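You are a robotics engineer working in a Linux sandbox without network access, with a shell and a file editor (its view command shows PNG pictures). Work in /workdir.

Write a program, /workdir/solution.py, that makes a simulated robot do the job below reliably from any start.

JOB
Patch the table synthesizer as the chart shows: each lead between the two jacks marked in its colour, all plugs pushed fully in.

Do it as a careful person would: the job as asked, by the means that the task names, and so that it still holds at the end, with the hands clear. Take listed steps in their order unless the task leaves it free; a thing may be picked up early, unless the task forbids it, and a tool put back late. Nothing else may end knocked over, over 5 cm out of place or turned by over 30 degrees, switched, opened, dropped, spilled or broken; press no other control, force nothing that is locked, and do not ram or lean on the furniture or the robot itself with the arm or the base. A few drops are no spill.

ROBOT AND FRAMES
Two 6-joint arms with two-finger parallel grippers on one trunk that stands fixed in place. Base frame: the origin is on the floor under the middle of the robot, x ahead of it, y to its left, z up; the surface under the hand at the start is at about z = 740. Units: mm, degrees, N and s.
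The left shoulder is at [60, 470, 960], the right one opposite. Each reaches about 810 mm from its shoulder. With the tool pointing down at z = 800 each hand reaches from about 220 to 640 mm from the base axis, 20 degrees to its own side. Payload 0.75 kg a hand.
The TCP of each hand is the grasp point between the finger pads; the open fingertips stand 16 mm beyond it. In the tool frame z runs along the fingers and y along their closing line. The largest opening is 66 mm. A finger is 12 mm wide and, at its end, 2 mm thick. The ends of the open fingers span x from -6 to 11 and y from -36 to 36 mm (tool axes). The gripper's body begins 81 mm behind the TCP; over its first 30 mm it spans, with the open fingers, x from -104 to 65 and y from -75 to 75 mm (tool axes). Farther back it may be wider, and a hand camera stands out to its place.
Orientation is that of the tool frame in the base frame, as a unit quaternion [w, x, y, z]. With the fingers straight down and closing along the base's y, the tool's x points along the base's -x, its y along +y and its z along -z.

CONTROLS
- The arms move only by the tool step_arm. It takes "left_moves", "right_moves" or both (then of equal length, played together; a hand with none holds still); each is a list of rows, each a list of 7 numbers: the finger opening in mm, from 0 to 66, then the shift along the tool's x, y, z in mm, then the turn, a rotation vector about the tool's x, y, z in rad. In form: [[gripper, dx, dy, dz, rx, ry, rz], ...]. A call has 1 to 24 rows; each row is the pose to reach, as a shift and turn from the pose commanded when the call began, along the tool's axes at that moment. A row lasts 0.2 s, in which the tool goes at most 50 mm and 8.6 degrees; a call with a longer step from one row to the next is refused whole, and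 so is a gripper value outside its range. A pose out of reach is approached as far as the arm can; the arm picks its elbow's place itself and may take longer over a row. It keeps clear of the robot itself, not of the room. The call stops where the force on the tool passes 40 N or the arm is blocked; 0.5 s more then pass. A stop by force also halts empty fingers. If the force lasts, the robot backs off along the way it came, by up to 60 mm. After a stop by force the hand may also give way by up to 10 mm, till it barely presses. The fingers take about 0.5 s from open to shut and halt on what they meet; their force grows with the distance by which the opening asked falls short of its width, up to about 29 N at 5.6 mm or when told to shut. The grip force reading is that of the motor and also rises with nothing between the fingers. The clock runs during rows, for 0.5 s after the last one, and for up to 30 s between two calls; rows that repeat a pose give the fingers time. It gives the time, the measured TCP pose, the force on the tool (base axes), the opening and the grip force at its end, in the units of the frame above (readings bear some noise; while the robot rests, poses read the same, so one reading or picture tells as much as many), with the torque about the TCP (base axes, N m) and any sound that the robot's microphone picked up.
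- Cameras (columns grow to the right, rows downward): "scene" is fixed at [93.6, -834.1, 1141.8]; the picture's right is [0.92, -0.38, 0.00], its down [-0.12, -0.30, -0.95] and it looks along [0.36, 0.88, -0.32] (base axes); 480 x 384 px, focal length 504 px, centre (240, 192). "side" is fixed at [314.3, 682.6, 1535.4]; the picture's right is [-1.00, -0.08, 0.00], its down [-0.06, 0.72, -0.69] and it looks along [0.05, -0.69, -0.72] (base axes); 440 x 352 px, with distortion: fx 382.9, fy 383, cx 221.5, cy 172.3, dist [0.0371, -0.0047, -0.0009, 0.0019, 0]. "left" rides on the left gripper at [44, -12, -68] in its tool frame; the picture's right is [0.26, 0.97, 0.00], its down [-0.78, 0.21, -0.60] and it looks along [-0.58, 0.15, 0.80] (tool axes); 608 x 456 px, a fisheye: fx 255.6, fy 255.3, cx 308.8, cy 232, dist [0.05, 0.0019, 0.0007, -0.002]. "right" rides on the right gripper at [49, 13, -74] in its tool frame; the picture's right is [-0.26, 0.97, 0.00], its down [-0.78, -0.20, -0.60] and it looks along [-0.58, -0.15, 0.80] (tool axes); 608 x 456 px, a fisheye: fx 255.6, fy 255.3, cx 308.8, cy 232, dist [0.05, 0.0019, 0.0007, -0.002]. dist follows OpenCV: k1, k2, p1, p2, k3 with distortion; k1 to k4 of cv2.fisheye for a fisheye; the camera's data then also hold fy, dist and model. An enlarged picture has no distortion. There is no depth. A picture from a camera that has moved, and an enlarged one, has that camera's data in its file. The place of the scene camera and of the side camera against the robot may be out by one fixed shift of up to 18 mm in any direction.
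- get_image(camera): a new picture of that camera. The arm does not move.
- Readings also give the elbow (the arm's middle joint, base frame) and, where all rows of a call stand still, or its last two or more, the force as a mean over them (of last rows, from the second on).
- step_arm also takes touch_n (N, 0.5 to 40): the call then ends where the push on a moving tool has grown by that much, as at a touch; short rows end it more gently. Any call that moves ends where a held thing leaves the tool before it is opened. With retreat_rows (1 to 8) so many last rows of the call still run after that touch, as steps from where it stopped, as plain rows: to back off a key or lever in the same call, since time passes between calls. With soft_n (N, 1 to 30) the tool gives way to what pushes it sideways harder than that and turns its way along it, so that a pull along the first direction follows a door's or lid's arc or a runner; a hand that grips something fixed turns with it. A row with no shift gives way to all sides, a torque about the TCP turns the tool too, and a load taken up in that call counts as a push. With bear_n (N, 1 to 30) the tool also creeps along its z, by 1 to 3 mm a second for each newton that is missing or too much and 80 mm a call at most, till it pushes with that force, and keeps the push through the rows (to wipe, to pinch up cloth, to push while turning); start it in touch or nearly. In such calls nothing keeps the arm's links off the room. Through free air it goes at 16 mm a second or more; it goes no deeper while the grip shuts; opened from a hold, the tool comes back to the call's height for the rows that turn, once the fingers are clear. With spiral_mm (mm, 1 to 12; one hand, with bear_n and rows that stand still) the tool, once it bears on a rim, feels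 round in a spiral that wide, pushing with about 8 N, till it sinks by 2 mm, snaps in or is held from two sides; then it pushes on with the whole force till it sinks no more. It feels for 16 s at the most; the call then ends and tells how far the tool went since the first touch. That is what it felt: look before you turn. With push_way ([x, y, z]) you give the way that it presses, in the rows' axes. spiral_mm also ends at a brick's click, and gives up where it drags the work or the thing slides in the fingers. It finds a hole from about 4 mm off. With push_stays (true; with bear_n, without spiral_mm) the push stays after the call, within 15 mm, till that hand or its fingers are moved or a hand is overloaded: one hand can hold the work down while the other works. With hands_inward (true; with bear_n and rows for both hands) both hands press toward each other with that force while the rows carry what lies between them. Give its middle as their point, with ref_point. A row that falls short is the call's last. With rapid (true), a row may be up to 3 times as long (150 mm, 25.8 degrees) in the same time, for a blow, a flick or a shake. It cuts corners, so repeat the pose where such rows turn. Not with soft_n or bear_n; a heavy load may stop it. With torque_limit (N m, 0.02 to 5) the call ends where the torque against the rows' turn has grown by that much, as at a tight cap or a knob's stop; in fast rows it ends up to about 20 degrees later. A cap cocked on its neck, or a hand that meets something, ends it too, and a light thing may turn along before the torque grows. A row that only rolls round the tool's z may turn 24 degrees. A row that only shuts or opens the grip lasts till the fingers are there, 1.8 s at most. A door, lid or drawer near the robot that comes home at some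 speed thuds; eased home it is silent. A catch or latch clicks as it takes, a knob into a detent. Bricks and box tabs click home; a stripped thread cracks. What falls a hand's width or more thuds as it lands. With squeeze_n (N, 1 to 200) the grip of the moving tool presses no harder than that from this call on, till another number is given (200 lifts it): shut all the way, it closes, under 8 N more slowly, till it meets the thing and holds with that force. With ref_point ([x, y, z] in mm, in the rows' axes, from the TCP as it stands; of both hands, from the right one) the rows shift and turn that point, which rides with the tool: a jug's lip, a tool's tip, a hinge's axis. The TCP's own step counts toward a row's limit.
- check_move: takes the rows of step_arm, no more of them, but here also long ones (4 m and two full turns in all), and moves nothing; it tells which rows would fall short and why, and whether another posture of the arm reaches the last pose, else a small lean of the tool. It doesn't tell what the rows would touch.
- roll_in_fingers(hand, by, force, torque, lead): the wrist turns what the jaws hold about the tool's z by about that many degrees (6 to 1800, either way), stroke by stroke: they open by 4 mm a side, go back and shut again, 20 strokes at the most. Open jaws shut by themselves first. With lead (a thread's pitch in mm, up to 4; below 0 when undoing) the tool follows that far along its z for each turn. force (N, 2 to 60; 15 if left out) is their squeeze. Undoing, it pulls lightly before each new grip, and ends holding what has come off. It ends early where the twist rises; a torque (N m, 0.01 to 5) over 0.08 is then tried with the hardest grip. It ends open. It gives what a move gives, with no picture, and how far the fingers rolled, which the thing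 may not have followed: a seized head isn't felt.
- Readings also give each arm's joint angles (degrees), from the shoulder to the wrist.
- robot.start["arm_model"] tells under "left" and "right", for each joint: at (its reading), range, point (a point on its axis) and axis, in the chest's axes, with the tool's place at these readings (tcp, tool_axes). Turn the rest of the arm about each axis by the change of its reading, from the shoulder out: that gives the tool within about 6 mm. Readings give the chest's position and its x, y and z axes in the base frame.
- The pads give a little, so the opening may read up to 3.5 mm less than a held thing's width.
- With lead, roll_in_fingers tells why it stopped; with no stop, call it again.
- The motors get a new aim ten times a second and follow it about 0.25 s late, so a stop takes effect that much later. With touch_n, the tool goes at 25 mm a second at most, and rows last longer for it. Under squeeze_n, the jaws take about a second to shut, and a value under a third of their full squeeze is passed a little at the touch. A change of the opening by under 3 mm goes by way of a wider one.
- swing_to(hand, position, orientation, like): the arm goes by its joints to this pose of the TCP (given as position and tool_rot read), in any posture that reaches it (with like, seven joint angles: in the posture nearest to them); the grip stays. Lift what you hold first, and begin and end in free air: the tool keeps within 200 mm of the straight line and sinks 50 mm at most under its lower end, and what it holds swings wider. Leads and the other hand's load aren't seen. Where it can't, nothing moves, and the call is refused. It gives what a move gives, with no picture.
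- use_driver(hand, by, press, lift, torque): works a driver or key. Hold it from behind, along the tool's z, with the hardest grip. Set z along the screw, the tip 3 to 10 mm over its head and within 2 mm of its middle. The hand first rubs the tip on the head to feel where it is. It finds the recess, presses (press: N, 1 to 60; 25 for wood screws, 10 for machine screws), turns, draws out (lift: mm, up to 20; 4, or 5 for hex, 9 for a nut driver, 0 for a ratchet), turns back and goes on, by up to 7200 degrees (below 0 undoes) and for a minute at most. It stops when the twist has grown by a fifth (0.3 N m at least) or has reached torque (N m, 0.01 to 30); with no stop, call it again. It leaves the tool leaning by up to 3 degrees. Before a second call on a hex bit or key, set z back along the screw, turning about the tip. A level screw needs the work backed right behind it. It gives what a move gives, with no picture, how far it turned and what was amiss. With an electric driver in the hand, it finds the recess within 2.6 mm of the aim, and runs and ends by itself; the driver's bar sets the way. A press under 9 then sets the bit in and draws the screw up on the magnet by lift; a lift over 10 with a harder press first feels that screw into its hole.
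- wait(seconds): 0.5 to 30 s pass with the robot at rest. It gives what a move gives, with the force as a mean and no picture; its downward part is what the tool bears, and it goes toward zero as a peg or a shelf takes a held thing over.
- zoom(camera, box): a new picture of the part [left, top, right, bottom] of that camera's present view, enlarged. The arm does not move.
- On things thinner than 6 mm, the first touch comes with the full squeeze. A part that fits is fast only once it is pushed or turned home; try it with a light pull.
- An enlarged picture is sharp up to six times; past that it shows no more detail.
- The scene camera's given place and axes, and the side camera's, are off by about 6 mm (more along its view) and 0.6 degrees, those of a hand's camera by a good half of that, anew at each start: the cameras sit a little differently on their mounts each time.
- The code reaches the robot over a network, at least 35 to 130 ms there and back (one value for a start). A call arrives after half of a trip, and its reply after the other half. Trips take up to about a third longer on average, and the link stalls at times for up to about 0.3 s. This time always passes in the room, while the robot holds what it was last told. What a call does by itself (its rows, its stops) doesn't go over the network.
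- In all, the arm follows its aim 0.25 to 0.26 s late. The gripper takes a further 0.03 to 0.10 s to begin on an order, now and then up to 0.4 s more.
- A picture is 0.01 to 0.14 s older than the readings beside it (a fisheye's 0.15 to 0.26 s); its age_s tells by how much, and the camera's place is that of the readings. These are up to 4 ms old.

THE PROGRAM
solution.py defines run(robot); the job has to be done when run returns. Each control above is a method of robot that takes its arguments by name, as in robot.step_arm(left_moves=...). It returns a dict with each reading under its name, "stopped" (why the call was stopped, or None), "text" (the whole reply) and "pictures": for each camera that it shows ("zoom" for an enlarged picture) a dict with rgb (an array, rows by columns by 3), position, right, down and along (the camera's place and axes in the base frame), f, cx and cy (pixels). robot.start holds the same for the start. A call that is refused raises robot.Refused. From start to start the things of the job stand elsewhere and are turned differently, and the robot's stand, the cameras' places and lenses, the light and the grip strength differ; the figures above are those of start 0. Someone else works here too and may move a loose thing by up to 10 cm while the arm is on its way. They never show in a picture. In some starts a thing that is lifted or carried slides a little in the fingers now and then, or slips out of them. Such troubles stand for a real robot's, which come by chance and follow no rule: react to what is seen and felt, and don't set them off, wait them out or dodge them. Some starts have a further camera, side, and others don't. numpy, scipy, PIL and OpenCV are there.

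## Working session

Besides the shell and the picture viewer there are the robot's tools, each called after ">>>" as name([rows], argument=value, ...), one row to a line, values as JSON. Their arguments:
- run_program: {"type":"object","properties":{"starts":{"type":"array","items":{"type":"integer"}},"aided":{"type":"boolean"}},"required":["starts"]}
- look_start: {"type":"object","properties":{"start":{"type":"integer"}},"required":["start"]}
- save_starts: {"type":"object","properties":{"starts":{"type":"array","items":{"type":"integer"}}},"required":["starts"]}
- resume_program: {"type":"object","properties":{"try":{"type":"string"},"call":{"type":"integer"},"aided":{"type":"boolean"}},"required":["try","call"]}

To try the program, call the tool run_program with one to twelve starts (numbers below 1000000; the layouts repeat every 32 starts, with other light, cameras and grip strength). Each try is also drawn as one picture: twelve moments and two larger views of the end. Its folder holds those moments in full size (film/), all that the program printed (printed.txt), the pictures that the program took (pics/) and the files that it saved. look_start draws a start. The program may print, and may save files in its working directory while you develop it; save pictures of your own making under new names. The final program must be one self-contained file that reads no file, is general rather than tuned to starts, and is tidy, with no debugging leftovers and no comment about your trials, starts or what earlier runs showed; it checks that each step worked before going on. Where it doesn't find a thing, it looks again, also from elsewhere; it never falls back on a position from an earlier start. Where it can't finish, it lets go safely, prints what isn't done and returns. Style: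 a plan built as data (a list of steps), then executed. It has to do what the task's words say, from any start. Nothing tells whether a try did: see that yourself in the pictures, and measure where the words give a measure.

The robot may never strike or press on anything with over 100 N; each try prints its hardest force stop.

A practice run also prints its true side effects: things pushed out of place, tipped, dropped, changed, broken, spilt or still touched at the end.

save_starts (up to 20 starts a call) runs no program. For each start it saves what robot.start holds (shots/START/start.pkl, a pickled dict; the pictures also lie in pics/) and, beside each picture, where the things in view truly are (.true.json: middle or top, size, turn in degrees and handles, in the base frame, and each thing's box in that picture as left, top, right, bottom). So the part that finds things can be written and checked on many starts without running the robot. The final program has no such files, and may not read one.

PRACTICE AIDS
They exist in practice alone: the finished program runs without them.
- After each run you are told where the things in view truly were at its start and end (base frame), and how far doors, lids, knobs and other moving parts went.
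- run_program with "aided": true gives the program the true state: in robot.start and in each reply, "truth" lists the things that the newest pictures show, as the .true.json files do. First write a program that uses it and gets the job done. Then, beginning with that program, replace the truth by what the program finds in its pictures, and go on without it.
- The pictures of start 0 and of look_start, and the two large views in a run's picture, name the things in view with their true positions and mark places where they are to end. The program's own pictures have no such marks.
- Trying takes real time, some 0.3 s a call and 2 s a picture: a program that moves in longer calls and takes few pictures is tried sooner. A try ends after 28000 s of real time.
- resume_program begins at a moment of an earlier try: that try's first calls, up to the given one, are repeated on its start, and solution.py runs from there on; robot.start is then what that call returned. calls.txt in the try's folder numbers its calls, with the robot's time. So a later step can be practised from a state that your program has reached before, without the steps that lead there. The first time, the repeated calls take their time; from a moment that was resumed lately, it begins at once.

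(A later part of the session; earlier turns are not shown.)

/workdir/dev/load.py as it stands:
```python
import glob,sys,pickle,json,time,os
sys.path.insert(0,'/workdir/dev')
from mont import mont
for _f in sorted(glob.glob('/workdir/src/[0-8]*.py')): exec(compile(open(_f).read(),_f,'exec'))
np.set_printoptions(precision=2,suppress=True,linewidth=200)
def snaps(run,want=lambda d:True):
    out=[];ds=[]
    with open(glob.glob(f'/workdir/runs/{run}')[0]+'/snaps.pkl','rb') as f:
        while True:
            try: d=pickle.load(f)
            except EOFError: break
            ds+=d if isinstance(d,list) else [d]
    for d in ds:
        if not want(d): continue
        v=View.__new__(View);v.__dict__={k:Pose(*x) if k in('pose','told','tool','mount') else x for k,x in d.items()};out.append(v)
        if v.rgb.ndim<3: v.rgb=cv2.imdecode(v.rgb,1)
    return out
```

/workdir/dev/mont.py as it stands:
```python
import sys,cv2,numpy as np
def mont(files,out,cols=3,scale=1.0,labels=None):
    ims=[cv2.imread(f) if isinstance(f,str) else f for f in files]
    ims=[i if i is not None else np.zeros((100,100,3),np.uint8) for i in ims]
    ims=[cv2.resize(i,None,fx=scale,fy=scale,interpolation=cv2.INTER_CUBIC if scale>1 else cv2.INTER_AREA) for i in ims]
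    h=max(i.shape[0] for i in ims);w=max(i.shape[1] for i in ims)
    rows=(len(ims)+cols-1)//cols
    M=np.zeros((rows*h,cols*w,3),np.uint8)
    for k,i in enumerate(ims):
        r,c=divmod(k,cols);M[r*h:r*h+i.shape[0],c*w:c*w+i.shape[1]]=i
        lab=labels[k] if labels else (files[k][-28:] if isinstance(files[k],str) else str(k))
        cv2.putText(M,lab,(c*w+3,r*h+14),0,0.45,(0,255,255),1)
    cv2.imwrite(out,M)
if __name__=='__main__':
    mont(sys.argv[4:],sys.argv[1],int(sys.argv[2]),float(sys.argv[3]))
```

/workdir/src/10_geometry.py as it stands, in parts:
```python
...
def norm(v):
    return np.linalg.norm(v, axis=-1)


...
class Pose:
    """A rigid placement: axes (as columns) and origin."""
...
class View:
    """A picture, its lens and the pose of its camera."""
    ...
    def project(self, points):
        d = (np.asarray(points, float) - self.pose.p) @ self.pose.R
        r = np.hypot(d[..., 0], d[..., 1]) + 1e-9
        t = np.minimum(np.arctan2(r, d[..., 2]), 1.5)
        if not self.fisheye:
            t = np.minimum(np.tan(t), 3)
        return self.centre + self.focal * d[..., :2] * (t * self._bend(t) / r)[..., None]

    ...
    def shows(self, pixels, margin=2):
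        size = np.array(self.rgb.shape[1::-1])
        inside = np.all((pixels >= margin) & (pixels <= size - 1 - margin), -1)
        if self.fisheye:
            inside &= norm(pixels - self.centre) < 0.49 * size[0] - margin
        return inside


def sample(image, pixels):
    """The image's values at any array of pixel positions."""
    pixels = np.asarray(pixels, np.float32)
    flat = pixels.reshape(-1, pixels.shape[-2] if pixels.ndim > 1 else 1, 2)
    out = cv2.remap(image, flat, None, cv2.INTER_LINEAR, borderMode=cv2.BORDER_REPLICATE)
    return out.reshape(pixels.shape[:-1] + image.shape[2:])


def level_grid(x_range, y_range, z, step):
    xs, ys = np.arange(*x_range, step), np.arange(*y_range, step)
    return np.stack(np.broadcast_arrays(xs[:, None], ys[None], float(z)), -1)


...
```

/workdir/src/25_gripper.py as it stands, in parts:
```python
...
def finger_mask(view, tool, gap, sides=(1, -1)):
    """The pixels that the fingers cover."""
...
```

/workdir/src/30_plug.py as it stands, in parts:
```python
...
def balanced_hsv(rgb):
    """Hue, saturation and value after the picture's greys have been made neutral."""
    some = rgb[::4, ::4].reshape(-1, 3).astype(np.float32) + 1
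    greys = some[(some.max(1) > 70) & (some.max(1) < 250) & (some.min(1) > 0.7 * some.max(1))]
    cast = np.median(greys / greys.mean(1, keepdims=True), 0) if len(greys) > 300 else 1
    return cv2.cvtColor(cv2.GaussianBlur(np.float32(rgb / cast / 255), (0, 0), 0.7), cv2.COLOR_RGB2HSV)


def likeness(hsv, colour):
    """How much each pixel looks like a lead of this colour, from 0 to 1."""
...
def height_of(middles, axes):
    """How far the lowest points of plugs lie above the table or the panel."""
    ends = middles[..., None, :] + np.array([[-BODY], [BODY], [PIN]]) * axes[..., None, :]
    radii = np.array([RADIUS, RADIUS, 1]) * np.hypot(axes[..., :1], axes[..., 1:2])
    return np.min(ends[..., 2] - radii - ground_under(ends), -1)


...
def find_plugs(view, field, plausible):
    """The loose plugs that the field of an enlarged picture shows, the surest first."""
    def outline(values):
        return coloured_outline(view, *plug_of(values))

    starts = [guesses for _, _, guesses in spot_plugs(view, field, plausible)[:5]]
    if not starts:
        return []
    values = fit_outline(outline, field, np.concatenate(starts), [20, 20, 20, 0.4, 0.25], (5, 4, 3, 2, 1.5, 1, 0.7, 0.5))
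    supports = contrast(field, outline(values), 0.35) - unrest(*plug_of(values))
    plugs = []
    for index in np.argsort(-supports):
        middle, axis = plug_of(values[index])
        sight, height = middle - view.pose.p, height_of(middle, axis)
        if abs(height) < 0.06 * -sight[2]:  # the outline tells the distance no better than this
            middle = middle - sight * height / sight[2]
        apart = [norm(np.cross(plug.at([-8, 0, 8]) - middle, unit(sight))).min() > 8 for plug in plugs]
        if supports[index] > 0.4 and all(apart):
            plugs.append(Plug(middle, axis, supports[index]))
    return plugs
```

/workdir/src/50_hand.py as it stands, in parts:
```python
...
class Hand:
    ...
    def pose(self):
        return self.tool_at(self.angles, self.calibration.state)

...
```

View /workdir/view/a.png

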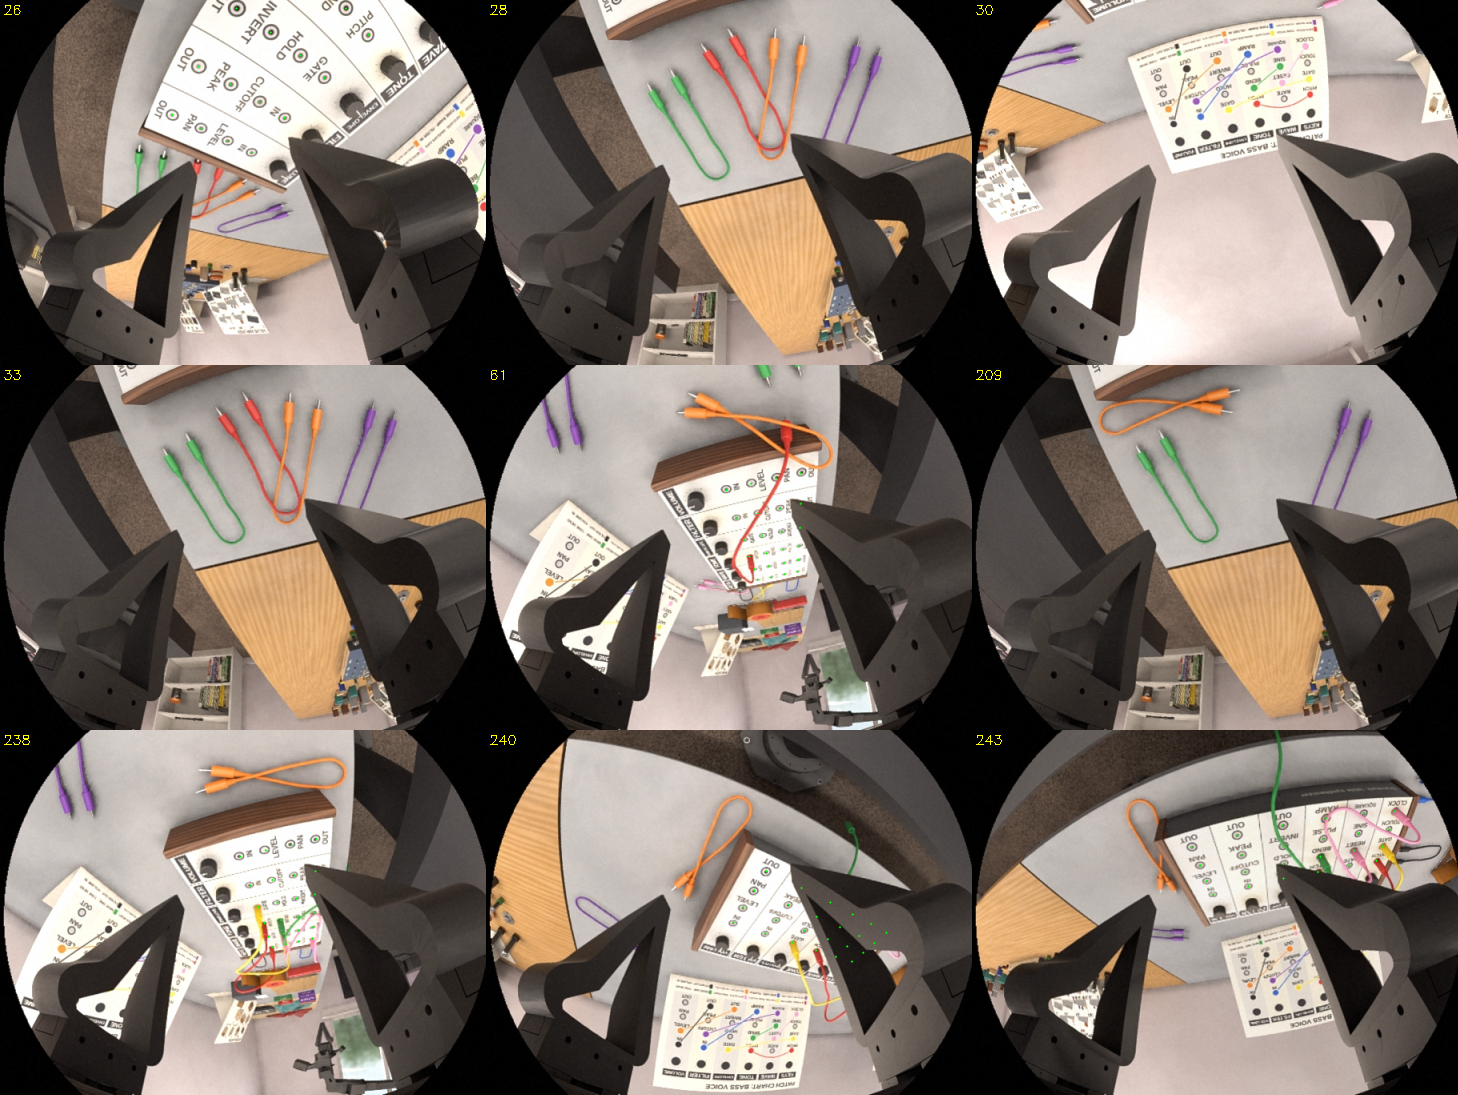

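```bash
cd /workdir/dev; cat > t_cross0.py <<'E'
from load import *
ims=[];labs=[]
for s in range(32):
    st=pickle.load(open(f'../shots/{s}/start.pkl','rb'))
    for side,name in ((1,'left'),(-1,'right')):
        best=None
        for cam in ('left','right','side','scene'):
            if cam not in st['pictures']: continue
            v=View(st['pictures'][cam]);g=level_grid((240,740),(130,560),744,2.5)*[1,side,1]
            px=v.project(g);ok=v.shows(px)
            if v.fisheye:
                tool=Pose(Rotation.from_quat(np.roll(st[cam+'_tool_rot'],-1)).as_matrix(),st[cam+'_position'])
                ok&=sample(np.uint8(finger_mask(v,tool,66)),px)==0
            res=np.minimum(norm(np.gradient(px,axis=0)),norm(np.gradient(px,axis=1)))
            q=(np.minimum(res,2)*ok)[:,50:140].mean()
            if best is None or q>best[0]: best=(q,sample(v.rgb,px)*ok[...,None])
        ims.append(np.ascontiguousarray(best[1][::-1,:,::-1]));labs.append(f'{s}{name[0]}')
mont(ims,'/workdir/view/a.png',11,1,labs)
E
python3 t_cross0.py
```

```text
(no output)
```

View /workdir/view/a.png

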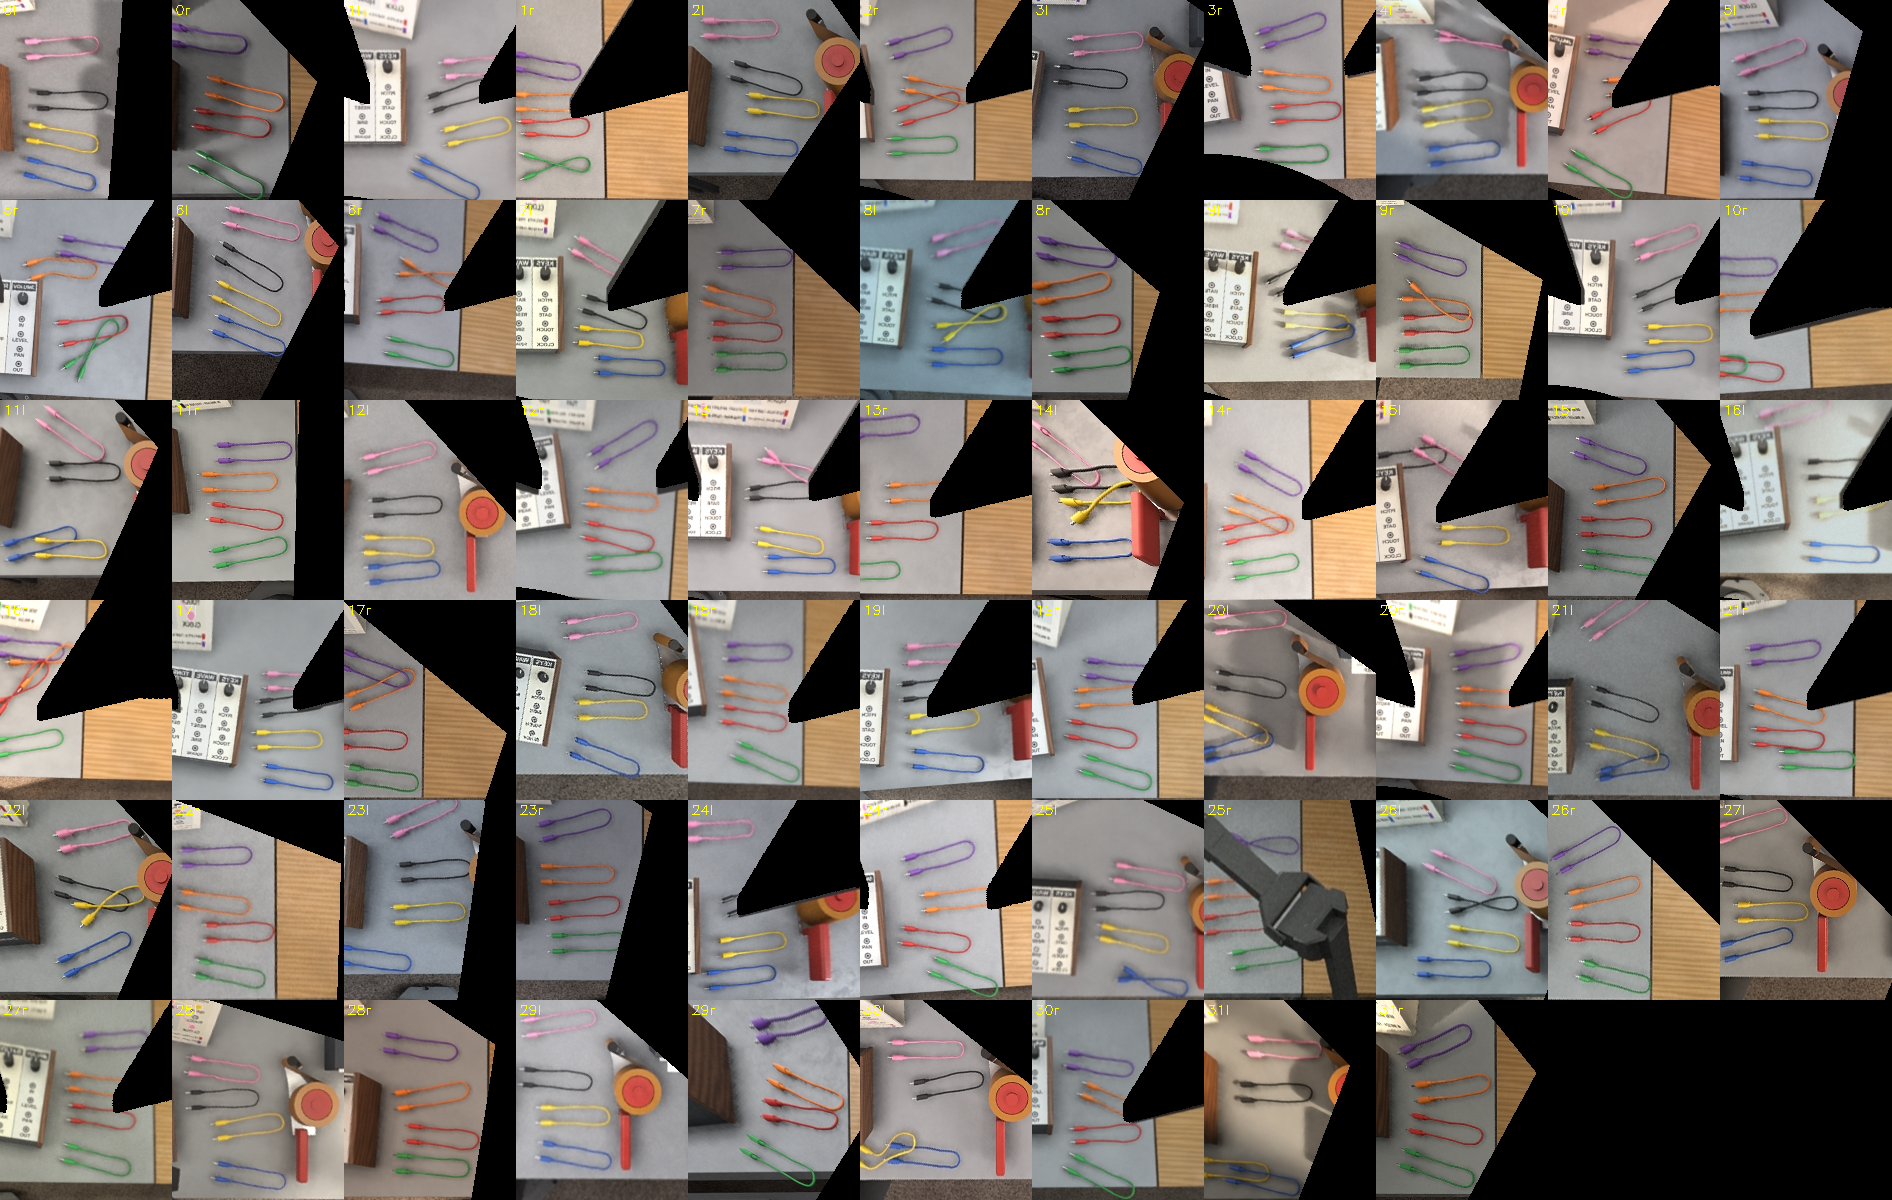

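```bash
cd /workdir; python3 - <<'E'
f='src/30_plug.py';s=open(f).read()
s=s.replace('''        sight, height = middle - view.pose.p, height_of(middle, axis)
        if abs(height) < 0.06 * -sight[2]:  # the outline tells the distance no better than this
            middle = middle - sight * height / sight[2]
''','''        sight, height = middle - view.pose.p, height_of(middle, axis)
        if norm(sight) > 170 and abs(height) < 0.06 * -sight[2]:  # from afar the ground tells the distance better
            middle = middle - sight * height / sight[2]
''');open(f,'w').write(s)
E
cd dev; cat > t_bias.py <<'E'
from load import *
def chroma_like(hsv,c):
    f=likeness(hsv,c)
    if c=='black' or (f>.9).sum()<50: return f
    ch=hsv[...,1]*hsv[...,2];k=max(3,int(v.focal[0]/55))
    top=cv2.dilate(ch*(f>.5),np.ones((k,k)))
    return np.minimum(1.5*f,1)*np.clip(ch/np.maximum(.75*top,.05),0,1)
for r in sys.argv[1:]:
    for v in snaps(r,lambda d:d['by']=='plugs_near' and d['gap']<40):
        hsv=balanced_hsv(v.rgb);m=finger_mask(v,v.tool,v.gap);o=[]
        for fn in (likeness,chroma_like):
            f=np.float32(fn(hsv,v.tag));f[m]=np.nan
            for p in find_plugs(v,f,lambda s:True)[:1]: o.append('h%5.1f d%3.0f s%.2f'%(height_of(p.middle,p.axis),np.degrees(np.arcsin(-p.axis[2])),p.support))
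        print(r[-7:],v.n,v.tag,' | '.join(o))
E
python3 t_bias.py 014_start{14,2,29,19} | sort -k3,3 -s
```

```text
start14 212 green h -1.5 d  1 s0.97 | h -1.7 d  1 s0.97
start29 261 green h -0.5 d  0 s0.98 | h -0.7 d  0 s0.93
start19 217 green h -0.4 d -1 s0.96 | h -0.8 d -0 s0.93
start19 249 green h  1.1 d 69 s0.75 | h  0.4 d 65 s0.89
start14 151 pink h  1.4 d  1 s0.96 | h -0.4 d -0 s0.95
start14 186 pink h  2.4 d 47 s0.92 | h  0.6 d 44 s0.91
_start2 176 pink h -0.2 d 13 s0.87 | h  0.9 d -1 s0.92
_start2 208 pink h -0.7 d 20 s0.61 | h  1.3 d -1 s0.85
_start2 212 pink h  0.1 d 17 s0.58 | h  1.0 d -0 s0.86
_start2 237 pink h  2.5 d  2 s0.77 | h -0.0 d  4 s0.90
start29 182 pink h  3.0 d -7 s0.80 | h  0.3 d -1 s0.88
start29 213 pink h -0.4 d 16 s0.77 | h  1.0 d  5 s0.92
start29 237 pink h  1.2 d  8 s0.73 | h  0.3 d  8 s0.81
start29 239 pink h  5.0 d  6 s0.82 | h  1.3 d  8 s0.84
start29 241 pink h  4.5 d  6 s0.84 | h  0.9 d  9 s0.84
start29 243 pink h  4.3 d  7 s0.84 | h  1.2 d  9 s0.83
start19 154 pink h  2.1 d -6 s0.85 | h  0.1 d -1 s0.94
start19 185 pink h  3.8 d -6 s0.58 | h  0.5 d -1 s0.82
start14 36 red h -1.0 d -2 s0.93 | h -1.3 d -0 s0.94
start14 64 red h 17.3 d 69 s0.77 | h 15.9 d 68 s0.79
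_start2 41 red h -0.4 d -2 s0.95 | h -0.8 d -1 s0.95
_start2 70 red h 10.7 d 52 s0.85 | h 10.3 d 51 s0.86
_start2 72 red h 10.7 d 54 s0.85 | h  9.1 d 56 s0.86
_start2 74 red h 10.6 d 58 s0.87 | h  9.7 d 54 s0.84
_start2 89 red h  0.6 d 43 s0.98 | h  0.2 d 42 s0.96
start29 37 red h  1.0 d -0 s0.96 | h  0.4 d  1 s0.96
start29 65 red h  9.1 d 61 s0.85 | h  8.2 d 61 s0.86
start29 67 red h  8.8 d 60 s0.88 | h  7.8 d 59 s0.86
start19 37 red h -0.3 d -1 s0.94 | h -0.6 d -0 s0.93
start19 67 red h  6.9 d 60 s0.90 | h  6.2 d 60 s0.89
start14 89 yellow h  0.9 d -7 s0.90 | h -0.9 d -4 s0.93
start14 125 yellow h -0.0 d 83 s0.97 | h -0.4 d 84 s0.96
_start2 112 yellow h  1.2 d -3 s0.90 | h -0.1 d -0 s0.93
_start2 144 yellow h  2.6 d 21 s0.98 | h  1.4 d 20 s0.94
start29 90 yellow h  0.9 d -2 s0.92 | h -0.6 d -1 s0.91
start29 121 yellow 
start29 134 yellow h  1.0 d 38 s0.95 | h  0.2 d 37 s0.93
start29 156 yellow h -0.0 d 74 s0.73 | h -1.5 d 74 s0.92
start19 92 yellow h  0.9 d -3 s0.90 | h -0.4 d -0 s0.94
start19 123 yellow h -1.5 d 34 s0.91 | h  3.3 d 20 s0.86
```

```bash
cd /workdir && ls src dev && wc -l src/* && cat src/00_head.py src/10_geometry.py src/12_search.py src/15_outline.py
```

```text
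dev:
an1.py
cal.pkl
cal1.py
cal2.py
cal3.py
dbg.py
e1.py
e2.py
e3.py
e4.py
e_common.py
f1.py
f2.py
fing.pkl
fing.py
fing2.py
geo0.py
kfit.py
kin0.py
lagfit.py
lagfit2.py
lagfit3.py
lagfit4.py
lg.sh
lib0.py
load.py
mk.sh
mont.py
parse.py
show.py
t2.py
t3.py
t4.py
t5.py
t_bias.py
t_chart0.py
t_chart1.py
t_chart2.py
t_chart3.py
t_cross0.py
t_find.py
wat.py

src:
00_head.py
10_geometry.py
12_search.py
15_outline.py
20_panel.py
25_gripper.py
30_plug.py
32_held.py
35_chart.py
40_arm.py
50_hand.py
60_bench.py
70_job.py
    9 src/00_head.py
  142 src/10_geometry.py
   15 src/12_search.py
   47 src/15_outline.py
  133 src/20_panel.py
   38 src/25_gripper.py
  140 src/30_plug.py
   28 src/32_held.py
   64 src/35_chart.py
   84 src/40_arm.py
  152 src/50_hand.py
  117 src/60_bench.py
  332 src/70_job.py
 1301 total
import copy

import cv2
import numpy as np
from scipy.optimize import linear_sum_assignment
from scipy.spatial.transform import Rotation

cv2.setNumThreads(1)

# ---------------------------------------------------------------- geometry

UP = np.array([0.0, 0.0, 1.0])


def unit(v):
    v = np.asarray(v, float)
    return v / (np.linalg.norm(v, axis=-1, keepdims=True) + 1e-12)


def norm(v):
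    return np.linalg.norm(v, axis=-1)


def skew(v):
    """Cross-product matrices of one vector or of many."""
    v = np.asarray(v, float)
    m = np.zeros(v.shape + (3,))
    m[..., 2, 1], m[..., 0, 2], m[..., 1, 0] = v[..., 0], v[..., 1], v[..., 2]
    return m - np.swapaxes(m, -1, -2)


def turn(vector):
    """The rotation matrix of a rotation vector."""
    return cv2.Rodrigues(np.array(vector, float))[0]


def turn_vector(matrix):
    return Rotation.from_matrix(matrix).as_rotvec()


def angle_between(a, b):
    return np.degrees(np.arccos(np.clip(np.sum(unit(a) * unit(b), -1), -1, 1)))


def heading(degrees):
    return np.array([np.cos(np.radians(degrees)), np.sin(np.radians(degrees)), 0.0])


class Pose:
    """A rigid placement: axes (as columns) and origin."""

    def __init__(self, axes=np.eye(3), origin=(0, 0, 0)):
        self.R = np.array(axes, float)
        self.p = np.array(origin, float)

    def __matmul__(self, other):
        return Pose(self.R @ other.R, self.R @ other.p + self.p)

    def __call__(self, points):
        return np.asarray(points, float) @ self.R.T + self.p

    def inverse(self):
        return Pose(self.R.T, -self.R.T @ self.p)

    def shifted(self, by):
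        return Pose(self.R, self.p + by)

    def nudged(self, twist):
        """Shifted by twist[:3] and turned about its own origin by twist[3:]."""
        return Pose(turn(twist[3:]) @ self.R, self.p + twist[:3])

    def twist_to(self, other):
        return np.r_[other.p - self.p, turn_vector(other.R @ self.R.T)]


class View:
    """A picture, its lens and the pose of its camera."""

    def __init__(self, picture, pose=None):
        self.rgb = picture["rgb"]
        self.focal = np.array([picture["f"], picture.get("fy", picture["f"])])
        self.centre = np.array([picture["cx"], picture["cy"]]) - 0.5
        self.fisheye = picture.get("model") == "fisheye"
        self.dist = picture.get("dist", np.zeros(4))
        axes = np.column_stack([picture["right"], picture["down"], picture["along"]])
        self.told = Pose(Rotation.from_matrix(axes).as_matrix(), picture["position"])
        self.pose = pose or self.told

    def _bend(self, t):
        k, t2 = self.dist, t * t
        if self.fisheye:
            return 1 + t2 * (k[0] + t2 * (k[1] + t2 * (k[2] + t2 * k[3])))
        return 1 + t2 * (k[0] + t2 * k[1])

    def project(self, points):
        d = (np.asarray(points, float) - self.pose.p) @ self.pose.R
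        r = np.hypot(d[..., 0], d[..., 1]) + 1e-9
        t = np.minimum(np.arctan2(r, d[..., 2]), 1.5)
        if not self.fisheye:
            t = np.minimum(np.tan(t), 3)
        return self.centre + self.focal * d[..., :2] * (t * self._bend(t) / r)[..., None]

    def bearings(self, pixels):
        """Unit rays through these pixels, in the camera's axes."""
        n = (np.asarray(pixels, float) - self.centre) / self.focal
        t = r = norm(n)[..., None] + 1e-9
        for _ in range(6):
            t = r / self._bend(t)
        if not self.fisheye:
            t = np.arctan(t)
        return np.concatenate([n / r * np.sin(t), np.cos(t)], -1)

    def on_level(self, pixels, z):
        """Where the rays through these pixels meet the level z."""
        rays = self.bearings(pixels) @ self.pose.R.T
        return self.pose.p + rays * (z - self.pose.p[2]) / np.minimum(rays[..., 2:], -1e-3)

    def shows(self, pixels, margin=2):
        size = np.array(self.rgb.shape[1::-1])
        inside = np.all((pixels >= margin) & (pixels <= size - 1 - margin), -1)
        if self.fisheye:
            inside &= norm(pixels - self.centre) < 0.49 * size[0] - margin
        return inside


def sample(image, pixels):
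    """The image's values at any array of pixel positions."""
    pixels = np.asarray(pixels, np.float32)
    flat = pixels.reshape(-1, pixels.shape[-2] if pixels.ndim > 1 else 1, 2)
    out = cv2.remap(image, flat, None, cv2.INTER_LINEAR, borderMode=cv2.BORDER_REPLICATE)
    return out.reshape(pixels.shape[:-1] + image.shape[2:])


def level_grid(x_range, y_range, z, step):
    xs, ys = np.arange(*x_range, step), np.arange(*y_range, step)
    return np.stack(np.broadcast_arrays(xs[:, None], ys[None], float(z)), -1)


def peaks(score, floor, spacing):
    """Local maxima of a score map as (row, column) to a fraction of a cell, and their scores."""
    top = (score == cv2.dilate(score, np.ones((spacing, spacing)))) & (score > floor)
    top[[0, -1]] = top[:, [0, -1]] = False
    r, c = np.nonzero(top)

    def vertex(before, after):
        return 0.5 * (after - before) / np.maximum(2 * score[r, c] - before - after, 1e-6)

    return np.column_stack([r + vertex(score[r - 1, c], score[r + 1, c]),
                            c + vertex(score[r, c - 1], score[r, c + 1])]), score[r, c]


def scatter(mean, spread, count):
    return mean + spread * np.random.default_rng(1).normal(size=(count, len(mean)))


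def evolve(score, guesses, tolerances, brood):
    """Breeds guesses toward the best score(guesses, tolerance) as the tolerance shrinks."""
    rng = np.random.default_rng(0)
    for stage, tolerance in enumerate(tolerances):
        scores = score(guesses, tolerance)
        best = guesses[np.argsort(-scores)[:brood // (stage + 3)]]
        a, b, c = best[rng.integers(len(best), size=(3, brood))]
        guesses = np.r_[best, a + (b - c) * rng.uniform(0.1, 0.8, (brood, 1))]
    return best[:4].mean(0), scores.max()


def slopes_of(function, values, steps):
    """How the function's outputs change with each of the values."""
    base = function(values)
    return np.stack([(function(values + step) - base) / step.sum() for step in np.diag(steps)], -1)


def contrast(field, pairs, tolerance):
    """How much higher the field is so many mm inside each outline than outside it. NaN is unseen.

    An outline is made of pairs of pixels: a point on it and one that lies 1 mm outside.
    """
    points, outward = pairs[..., 0, :], (pairs[..., 1, :] - pairs[..., 0, :]) * tolerance
    return np.nan_to_num(sample(field, points - outward) - sample(field, points + outward), nan=0.2).mean(-1)


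def find_edges(field, pairs, reach):
    """How far outward of each point (in pixels) the field drops most, and by how much."""
    shape, pairs = pairs.shape[:-2], pairs.reshape(-1, 2, 2)
    outward = pairs[:, 1] - pairs[:, 0]
    step = np.maximum(0.5, norm(outward) * reach / 10)[:, None]
    places = np.arange(-15, 16)
    profile = sample(field, pairs[:, :1] + unit(outward)[:, None] * (step * places)[..., None])
    drop = np.nan_to_num(profile[:, :-6] + profile[:, 1:-5] + profile[:, 2:-4]
                         - profile[:, 4:-2] - profile[:, 5:-1] - profile[:, 6:]) / 3
    offsets, rows = step * places[3:-3], np.arange(len(pairs))
    nearness = np.exp(-0.7 * (offsets / (1 + reach * norm(outward)[:, None])) ** 2)
    best = 1 + np.argmax((drop * nearness)[:, 1:-1], 1)
    before, top, after = drop[rows, best - 1], drop[rows, best], drop[rows, best + 1]
    vertex = np.clip(0.5 * (after - before) / np.maximum(2 * top - before - after, 1e-4), -1, 1)
    return (offsets[rows, best] + vertex * step[:, 0]).reshape(shape), top.reshape(shape)


def fit_outline(outline, field, starts, spread, reaches):
    """From each start, fits values so that outline(values) lies on the field's edges."""
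    information, values = np.diag(1 / np.square(spread)), starts
    for reach in reaches:
        pairs = outline(values)
        outward = pairs[..., 1, :] - pairs[..., 0, :]
        offsets, drops = find_edges(field, pairs, reach)
        slopes = slopes_of(lambda v: np.sum(outline(v)[..., 0, :] * unit(outward), -1), values, np.multiply(spread, 1e-3))
        weights = np.clip(3 * drops - 0.4, 0, 1) / (0.5 + (norm(outward) * reach / 5) ** 2 + offsets ** 2)
        weighted = np.swapaxes(slopes * weights[..., None], -1, -2)
        pull = weighted @ offsets[..., None] + information @ (starts - values)[..., None]
        values = values + np.linalg.solve(information + weighted @ slopes, pull)[..., 0]
    return values
```

```bash
cd /workdir && cat src/20_panel.py src/25_gripper.py
```

```text
# ---------------------------------------------------------------- the synthesizer
# All work is done in the panel's frame: the origin is the middle of the jack field on the
# panel's face, x points to the knobs, y to the left and z up.

COLUMNS, ROWS = 6, 4
JACKS = np.array([[(1.5 - row) * 32, (2.5 - column) * 56, 0.0]
                  for column in range(COLUMNS) for row in range(ROWS)])
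KNOBS = JACKS[::ROWS] + [39, 0, 0]
TABLE, FRONT, BACK, FLANK = -55.5, -71.0, 124.0, 180.0
# The case and its left cheek, each by two opposite corners; the right cheek mirrors the left.
CASE = np.array([[[FRONT, -FLANK, -999], [BACK, FLANK, 0]], [[FRONT - 3.5, FLANK - 12, -999], [BACK + 3.5, FLANK, 3]]])


def ground_under(points):
    x, y = points[..., 0], points[..., 1]
    return np.where((x > FRONT) & (x < BACK) & (np.abs(y) < FLANK), 0, TABLE)


def clearance(points):
    """How far each point lies outside the table and the synthesizer."""
    mirrored = np.where([False, True, False], np.abs(points), points)[..., None, :]
    beyond = np.maximum(CASE[:, 0] - mirrored, mirrored - CASE[:, 1])
    return np.minimum(points[..., 2] - TABLE, np.min(norm(np.maximum(beyond, 0)) + np.minimum(beyond.max(-1), 0), -1))


def ring_template(step, radii, shades, blur):
    n = int(radii[-1] / step)
    r = np.hypot(*np.mgrid[-4 * n - 1.5:4 * n + 2, -4 * n - 1.5:4 * n + 2]) * step / 4
    fine = np.float32(np.r_[shades, shades[-1]][np.searchsorted(radii, r)])
    return cv2.GaussianBlur(cv2.resize(fine, None, fx=0.25, fy=0.25, interpolation=cv2.INTER_AREA), (0, 0), blur / step)


def find_rings(view, margin, step):
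    """Bearings and match scores of all that looks like a jack's printed ring near the panel."""
    grid = level_grid((-57 - margin, 57 + margin), (-149 - margin, 149 + margin), 0, step)
    grey = cv2.cvtColor(view.rgb, cv2.COLOR_RGB2GRAY).astype(np.float32)
    pixels = view.project(grid)
    flat = sample(cv2.GaussianBlur(grey, (0, 0), 0.7), pixels)
    flat[::2, ::2] += 4  # keeps blank areas from matching by chance
    template = ring_template(step, (2, 3.9, 6.3, 8), (0.5, 0.7, 0, 1), 0.5)
    score = cv2.matchTemplate(flat, template, cv2.TM_CCOEFF_NORMED)
    cells, scores = peaks(score, 0.55, int(9 / step))
    points = grid[0, 0] + np.c_[(cells + len(template) // 2) * step, np.zeros(len(cells))]
    whole = view.shows(view.project(points[:, None] + [7 * heading(a) for a in range(0, 360, 60)])).all(1)
    return unit(view.pose.inverse()(points[whole])), scores[whole]


def bearing_model(camera, points):
    """Bearings of the points from the camera, and how they change as the camera is nudged."""
    offsets = points - camera.p
    rays = unit(offsets)
    across = (np.eye(3) - rays[:, :, None] * rays[:, None]) / norm(offsets)[:, None, None]
    return rays @ camera.R, camera.R.T @ np.concatenate([-across, skew(rays)], 2)


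def fit_camera(camera, guess, information, points, bearings, noise, rounds):
    """The camera pose that best explains the bearings, its covariance and its squared misfit."""
    for _ in range(rounds):
        expected, slopes = bearing_model(camera, points)
        misfit = (bearings - expected) / noise
        weights = 1 / (1 + norm(misfit) ** 2 / 9)
        rows = slopes.reshape(-1, 6) / noise
        weighted = rows.T * np.repeat(weights, 3)
        covariance = np.linalg.inv(information + weighted @ rows)
        camera = camera.nudged(covariance @ (weighted @ misfit.ravel() + information @ camera.twist_to(guess)))
    off = camera.twist_to(guess)
    misfit = norm(bearings - bearing_model(camera, points)[0]) / noise
    return camera, covariance, off @ information @ off + np.sum(np.minimum(misfit ** 2, 25))


def match_lattice(points, bearings, scores, guess, covariance, noise=0.004):
    """Pairs seen marks with lattice points, growing from single pairs outward.

    Gives the best camera pose, its pairs (point, mark) and its lead over the next best reading.
    """
    information = np.linalg.inv(covariance)

    def gates(camera, spread):
        expected, slopes = bearing_model(camera, points)
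        spreads = slopes @ spread @ np.swapaxes(slopes, 1, 2) + noise ** 2 * np.eye(3)
        offs = bearings[None] - expected[:, None]
        spreads = spreads + 0.01 * expected[:, :, None] * expected[:, None]
        return np.sum(offs @ np.linalg.inv(spreads) * offs, -1), np.log(np.linalg.det(spreads))

    first = gates(guess, covariance)[0]
    readings, tried = [(0.0, guess, [])], set()
    for mark in np.argsort(-scores)[:3]:
        for point in np.nonzero(first[:, mark] < 20)[0]:
            if (point, mark) in tried:
                continue
            pairs, camera = [(point, mark)], guess
            while True:
                used, marks = np.transpose(pairs)
                camera, spread, misfit = fit_camera(camera, guess, information, points[used], bearings[marks],
                                                    noise * (4 if len(pairs) == 1 else 1), 4 if len(pairs) < 4 else 2)
                distance, size = gates(camera, spread)
                distance[used] = distance[:, marks] = np.inf
                cost = np.where(distance < 16, distance + size[:, None] - 15 * scores, np.inf)
                if not np.isfinite(cost.min()):
                    break
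                pairs.append(np.unravel_index(np.argmin(cost), cost.shape))
            tried.update(pairs)
            readings.append((np.sum(24 * scores[marks] - 8) - misfit, camera, pairs))
    readings.sort(key=lambda reading: -reading[0])
    worth, camera, pairs = readings[0]
    rivals = [other[0] for other in readings[1:] if len(set(other[2]) & set(pairs)) <= len(pairs) // 2]
    return camera, pairs, worth - max(rivals + [0])


def locate_camera(view, covariance):
    """Corrects view.pose by the jacks that the picture shows; gives the new covariance or None."""
    guess, information = view.pose, np.linalg.inv(covariance)
    doubt = np.sqrt(covariance[0, 0] + covariance[1, 1] + guess.p[2] ** 2 * (covariance[3, 3] + covariance[4, 4]))
    bearings, scores = find_rings(view, min(10 + 3 * doubt, 220), 0.8)
    needed = 1 if doubt < 3 else 3 if doubt < 30 else 6
    if len(scores) < needed:
        return None
    camera, pairs, lead = match_lattice(JACKS, bearings, scores, guess, covariance)
    if len(pairs) < needed or lead < 5:
        return None
    view.pose = camera
    bearings, scores = find_rings(view, 2, 0.5)
    spots = view.on_level(view.project(camera(bearings)), 0)
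    gaps = norm(spots[:, None] - JACKS)
    good = (gaps.min(1) < 2.5) & (scores > min(0.7, np.sort(np.r_[0, 0, 0, 0, scores])[-4] - 0.01))
    if good.sum() < needed:
        view.pose = guess
        return None
    view.free_jacks = gaps.argmin(1)[good]
    view.pose, covariance, _ = fit_camera(camera, guess, information, JACKS[view.free_jacks], bearings[good], 0.001, 8)
    return covariance


# ---------------------------------------------------------------- the gripper's shape (tool axes)

GRIP = np.array([3.0, 0.0, 11.0])  # where the axis of a held plug passes between the pads
HINGE = np.array([8.3, 0.0, 11.0])  # the point about which a lightly held plug turns when its tail is pushed up
# The edges of a fingertip that the hand's camera sees; y counts from the pad outward.
FINGER_EDGES = np.array([[[12.8, 14.6, -9], [8.3, 2, 16]], [[8, 0, 16], [-1.55, 0, 16]],
                         [[-1.55, 0, 16], [-10.8, 2.5, -9]]])
# A finger as tapered blocks, each given by its two end faces: z, the range of x, the range of y.
FINGER = [[(16, -1.55, 8.2, 0, 2), (-35, -20.5, 18, 5.1, 27.5)],
          [(-35, -21, 24, 5.1, 30), (-72, -31, 30, 6, 34)]]
# The rest of the hand as balls (x, y, z, radius): its rail, its bracket and its wrist.
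HOUSING = np.array([(x, y, -91, 10) for x in (-22, 0, 22) for y in range(-68, 69, 17)]
                   + [(x, y, -100, 14) for x in (-50, -75, -98) for y in (-18, 18)] + [(0, 0, -150, 50), (0, 0, -220, 55)])


def corners(block):
    return np.array([(x, y, face[0]) for face in block for x in face[1:3] for y in face[3:]], float)


def finger_mask(view, tool, gap, sides=(1, -1)):
    """The pixels that the fingers cover."""
    mask = np.zeros(view.rgb.shape[:2], np.uint8)
    for side in sides:
        for block in FINGER:
            points = tool((corners(block) + [0, gap / 2, 0]) * [1, side, 1])
            pixels = view.project(np.linspace(points[:, None], points[None], 5).reshape(-1, 3))
            cv2.fillConvexPoly(mask, cv2.convexHull(np.int32(pixels)), 1)
    return cv2.dilate(mask, np.ones((3, 3)), iterations=int(view.focal[0] / 120)) > 0


def hand_balls(gap, mount):
    """The whole hand as balls (x, y, z, radius); those of the fingers are mere points."""
    faces = np.r_[np.linspace(*FINGER[0], 8), np.linspace(*FINGER[1], 4)[1:]]
    fingers = [(x, side * (y + gap / 2), face[0], 0) for face in faces for x in np.linspace(*face[1:3], 3)
               for y in face[3:] for side in (1, -1)]
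    return np.r_[fingers, HOUSING, [(*mount([0, 0, -7]), 16)]]
```

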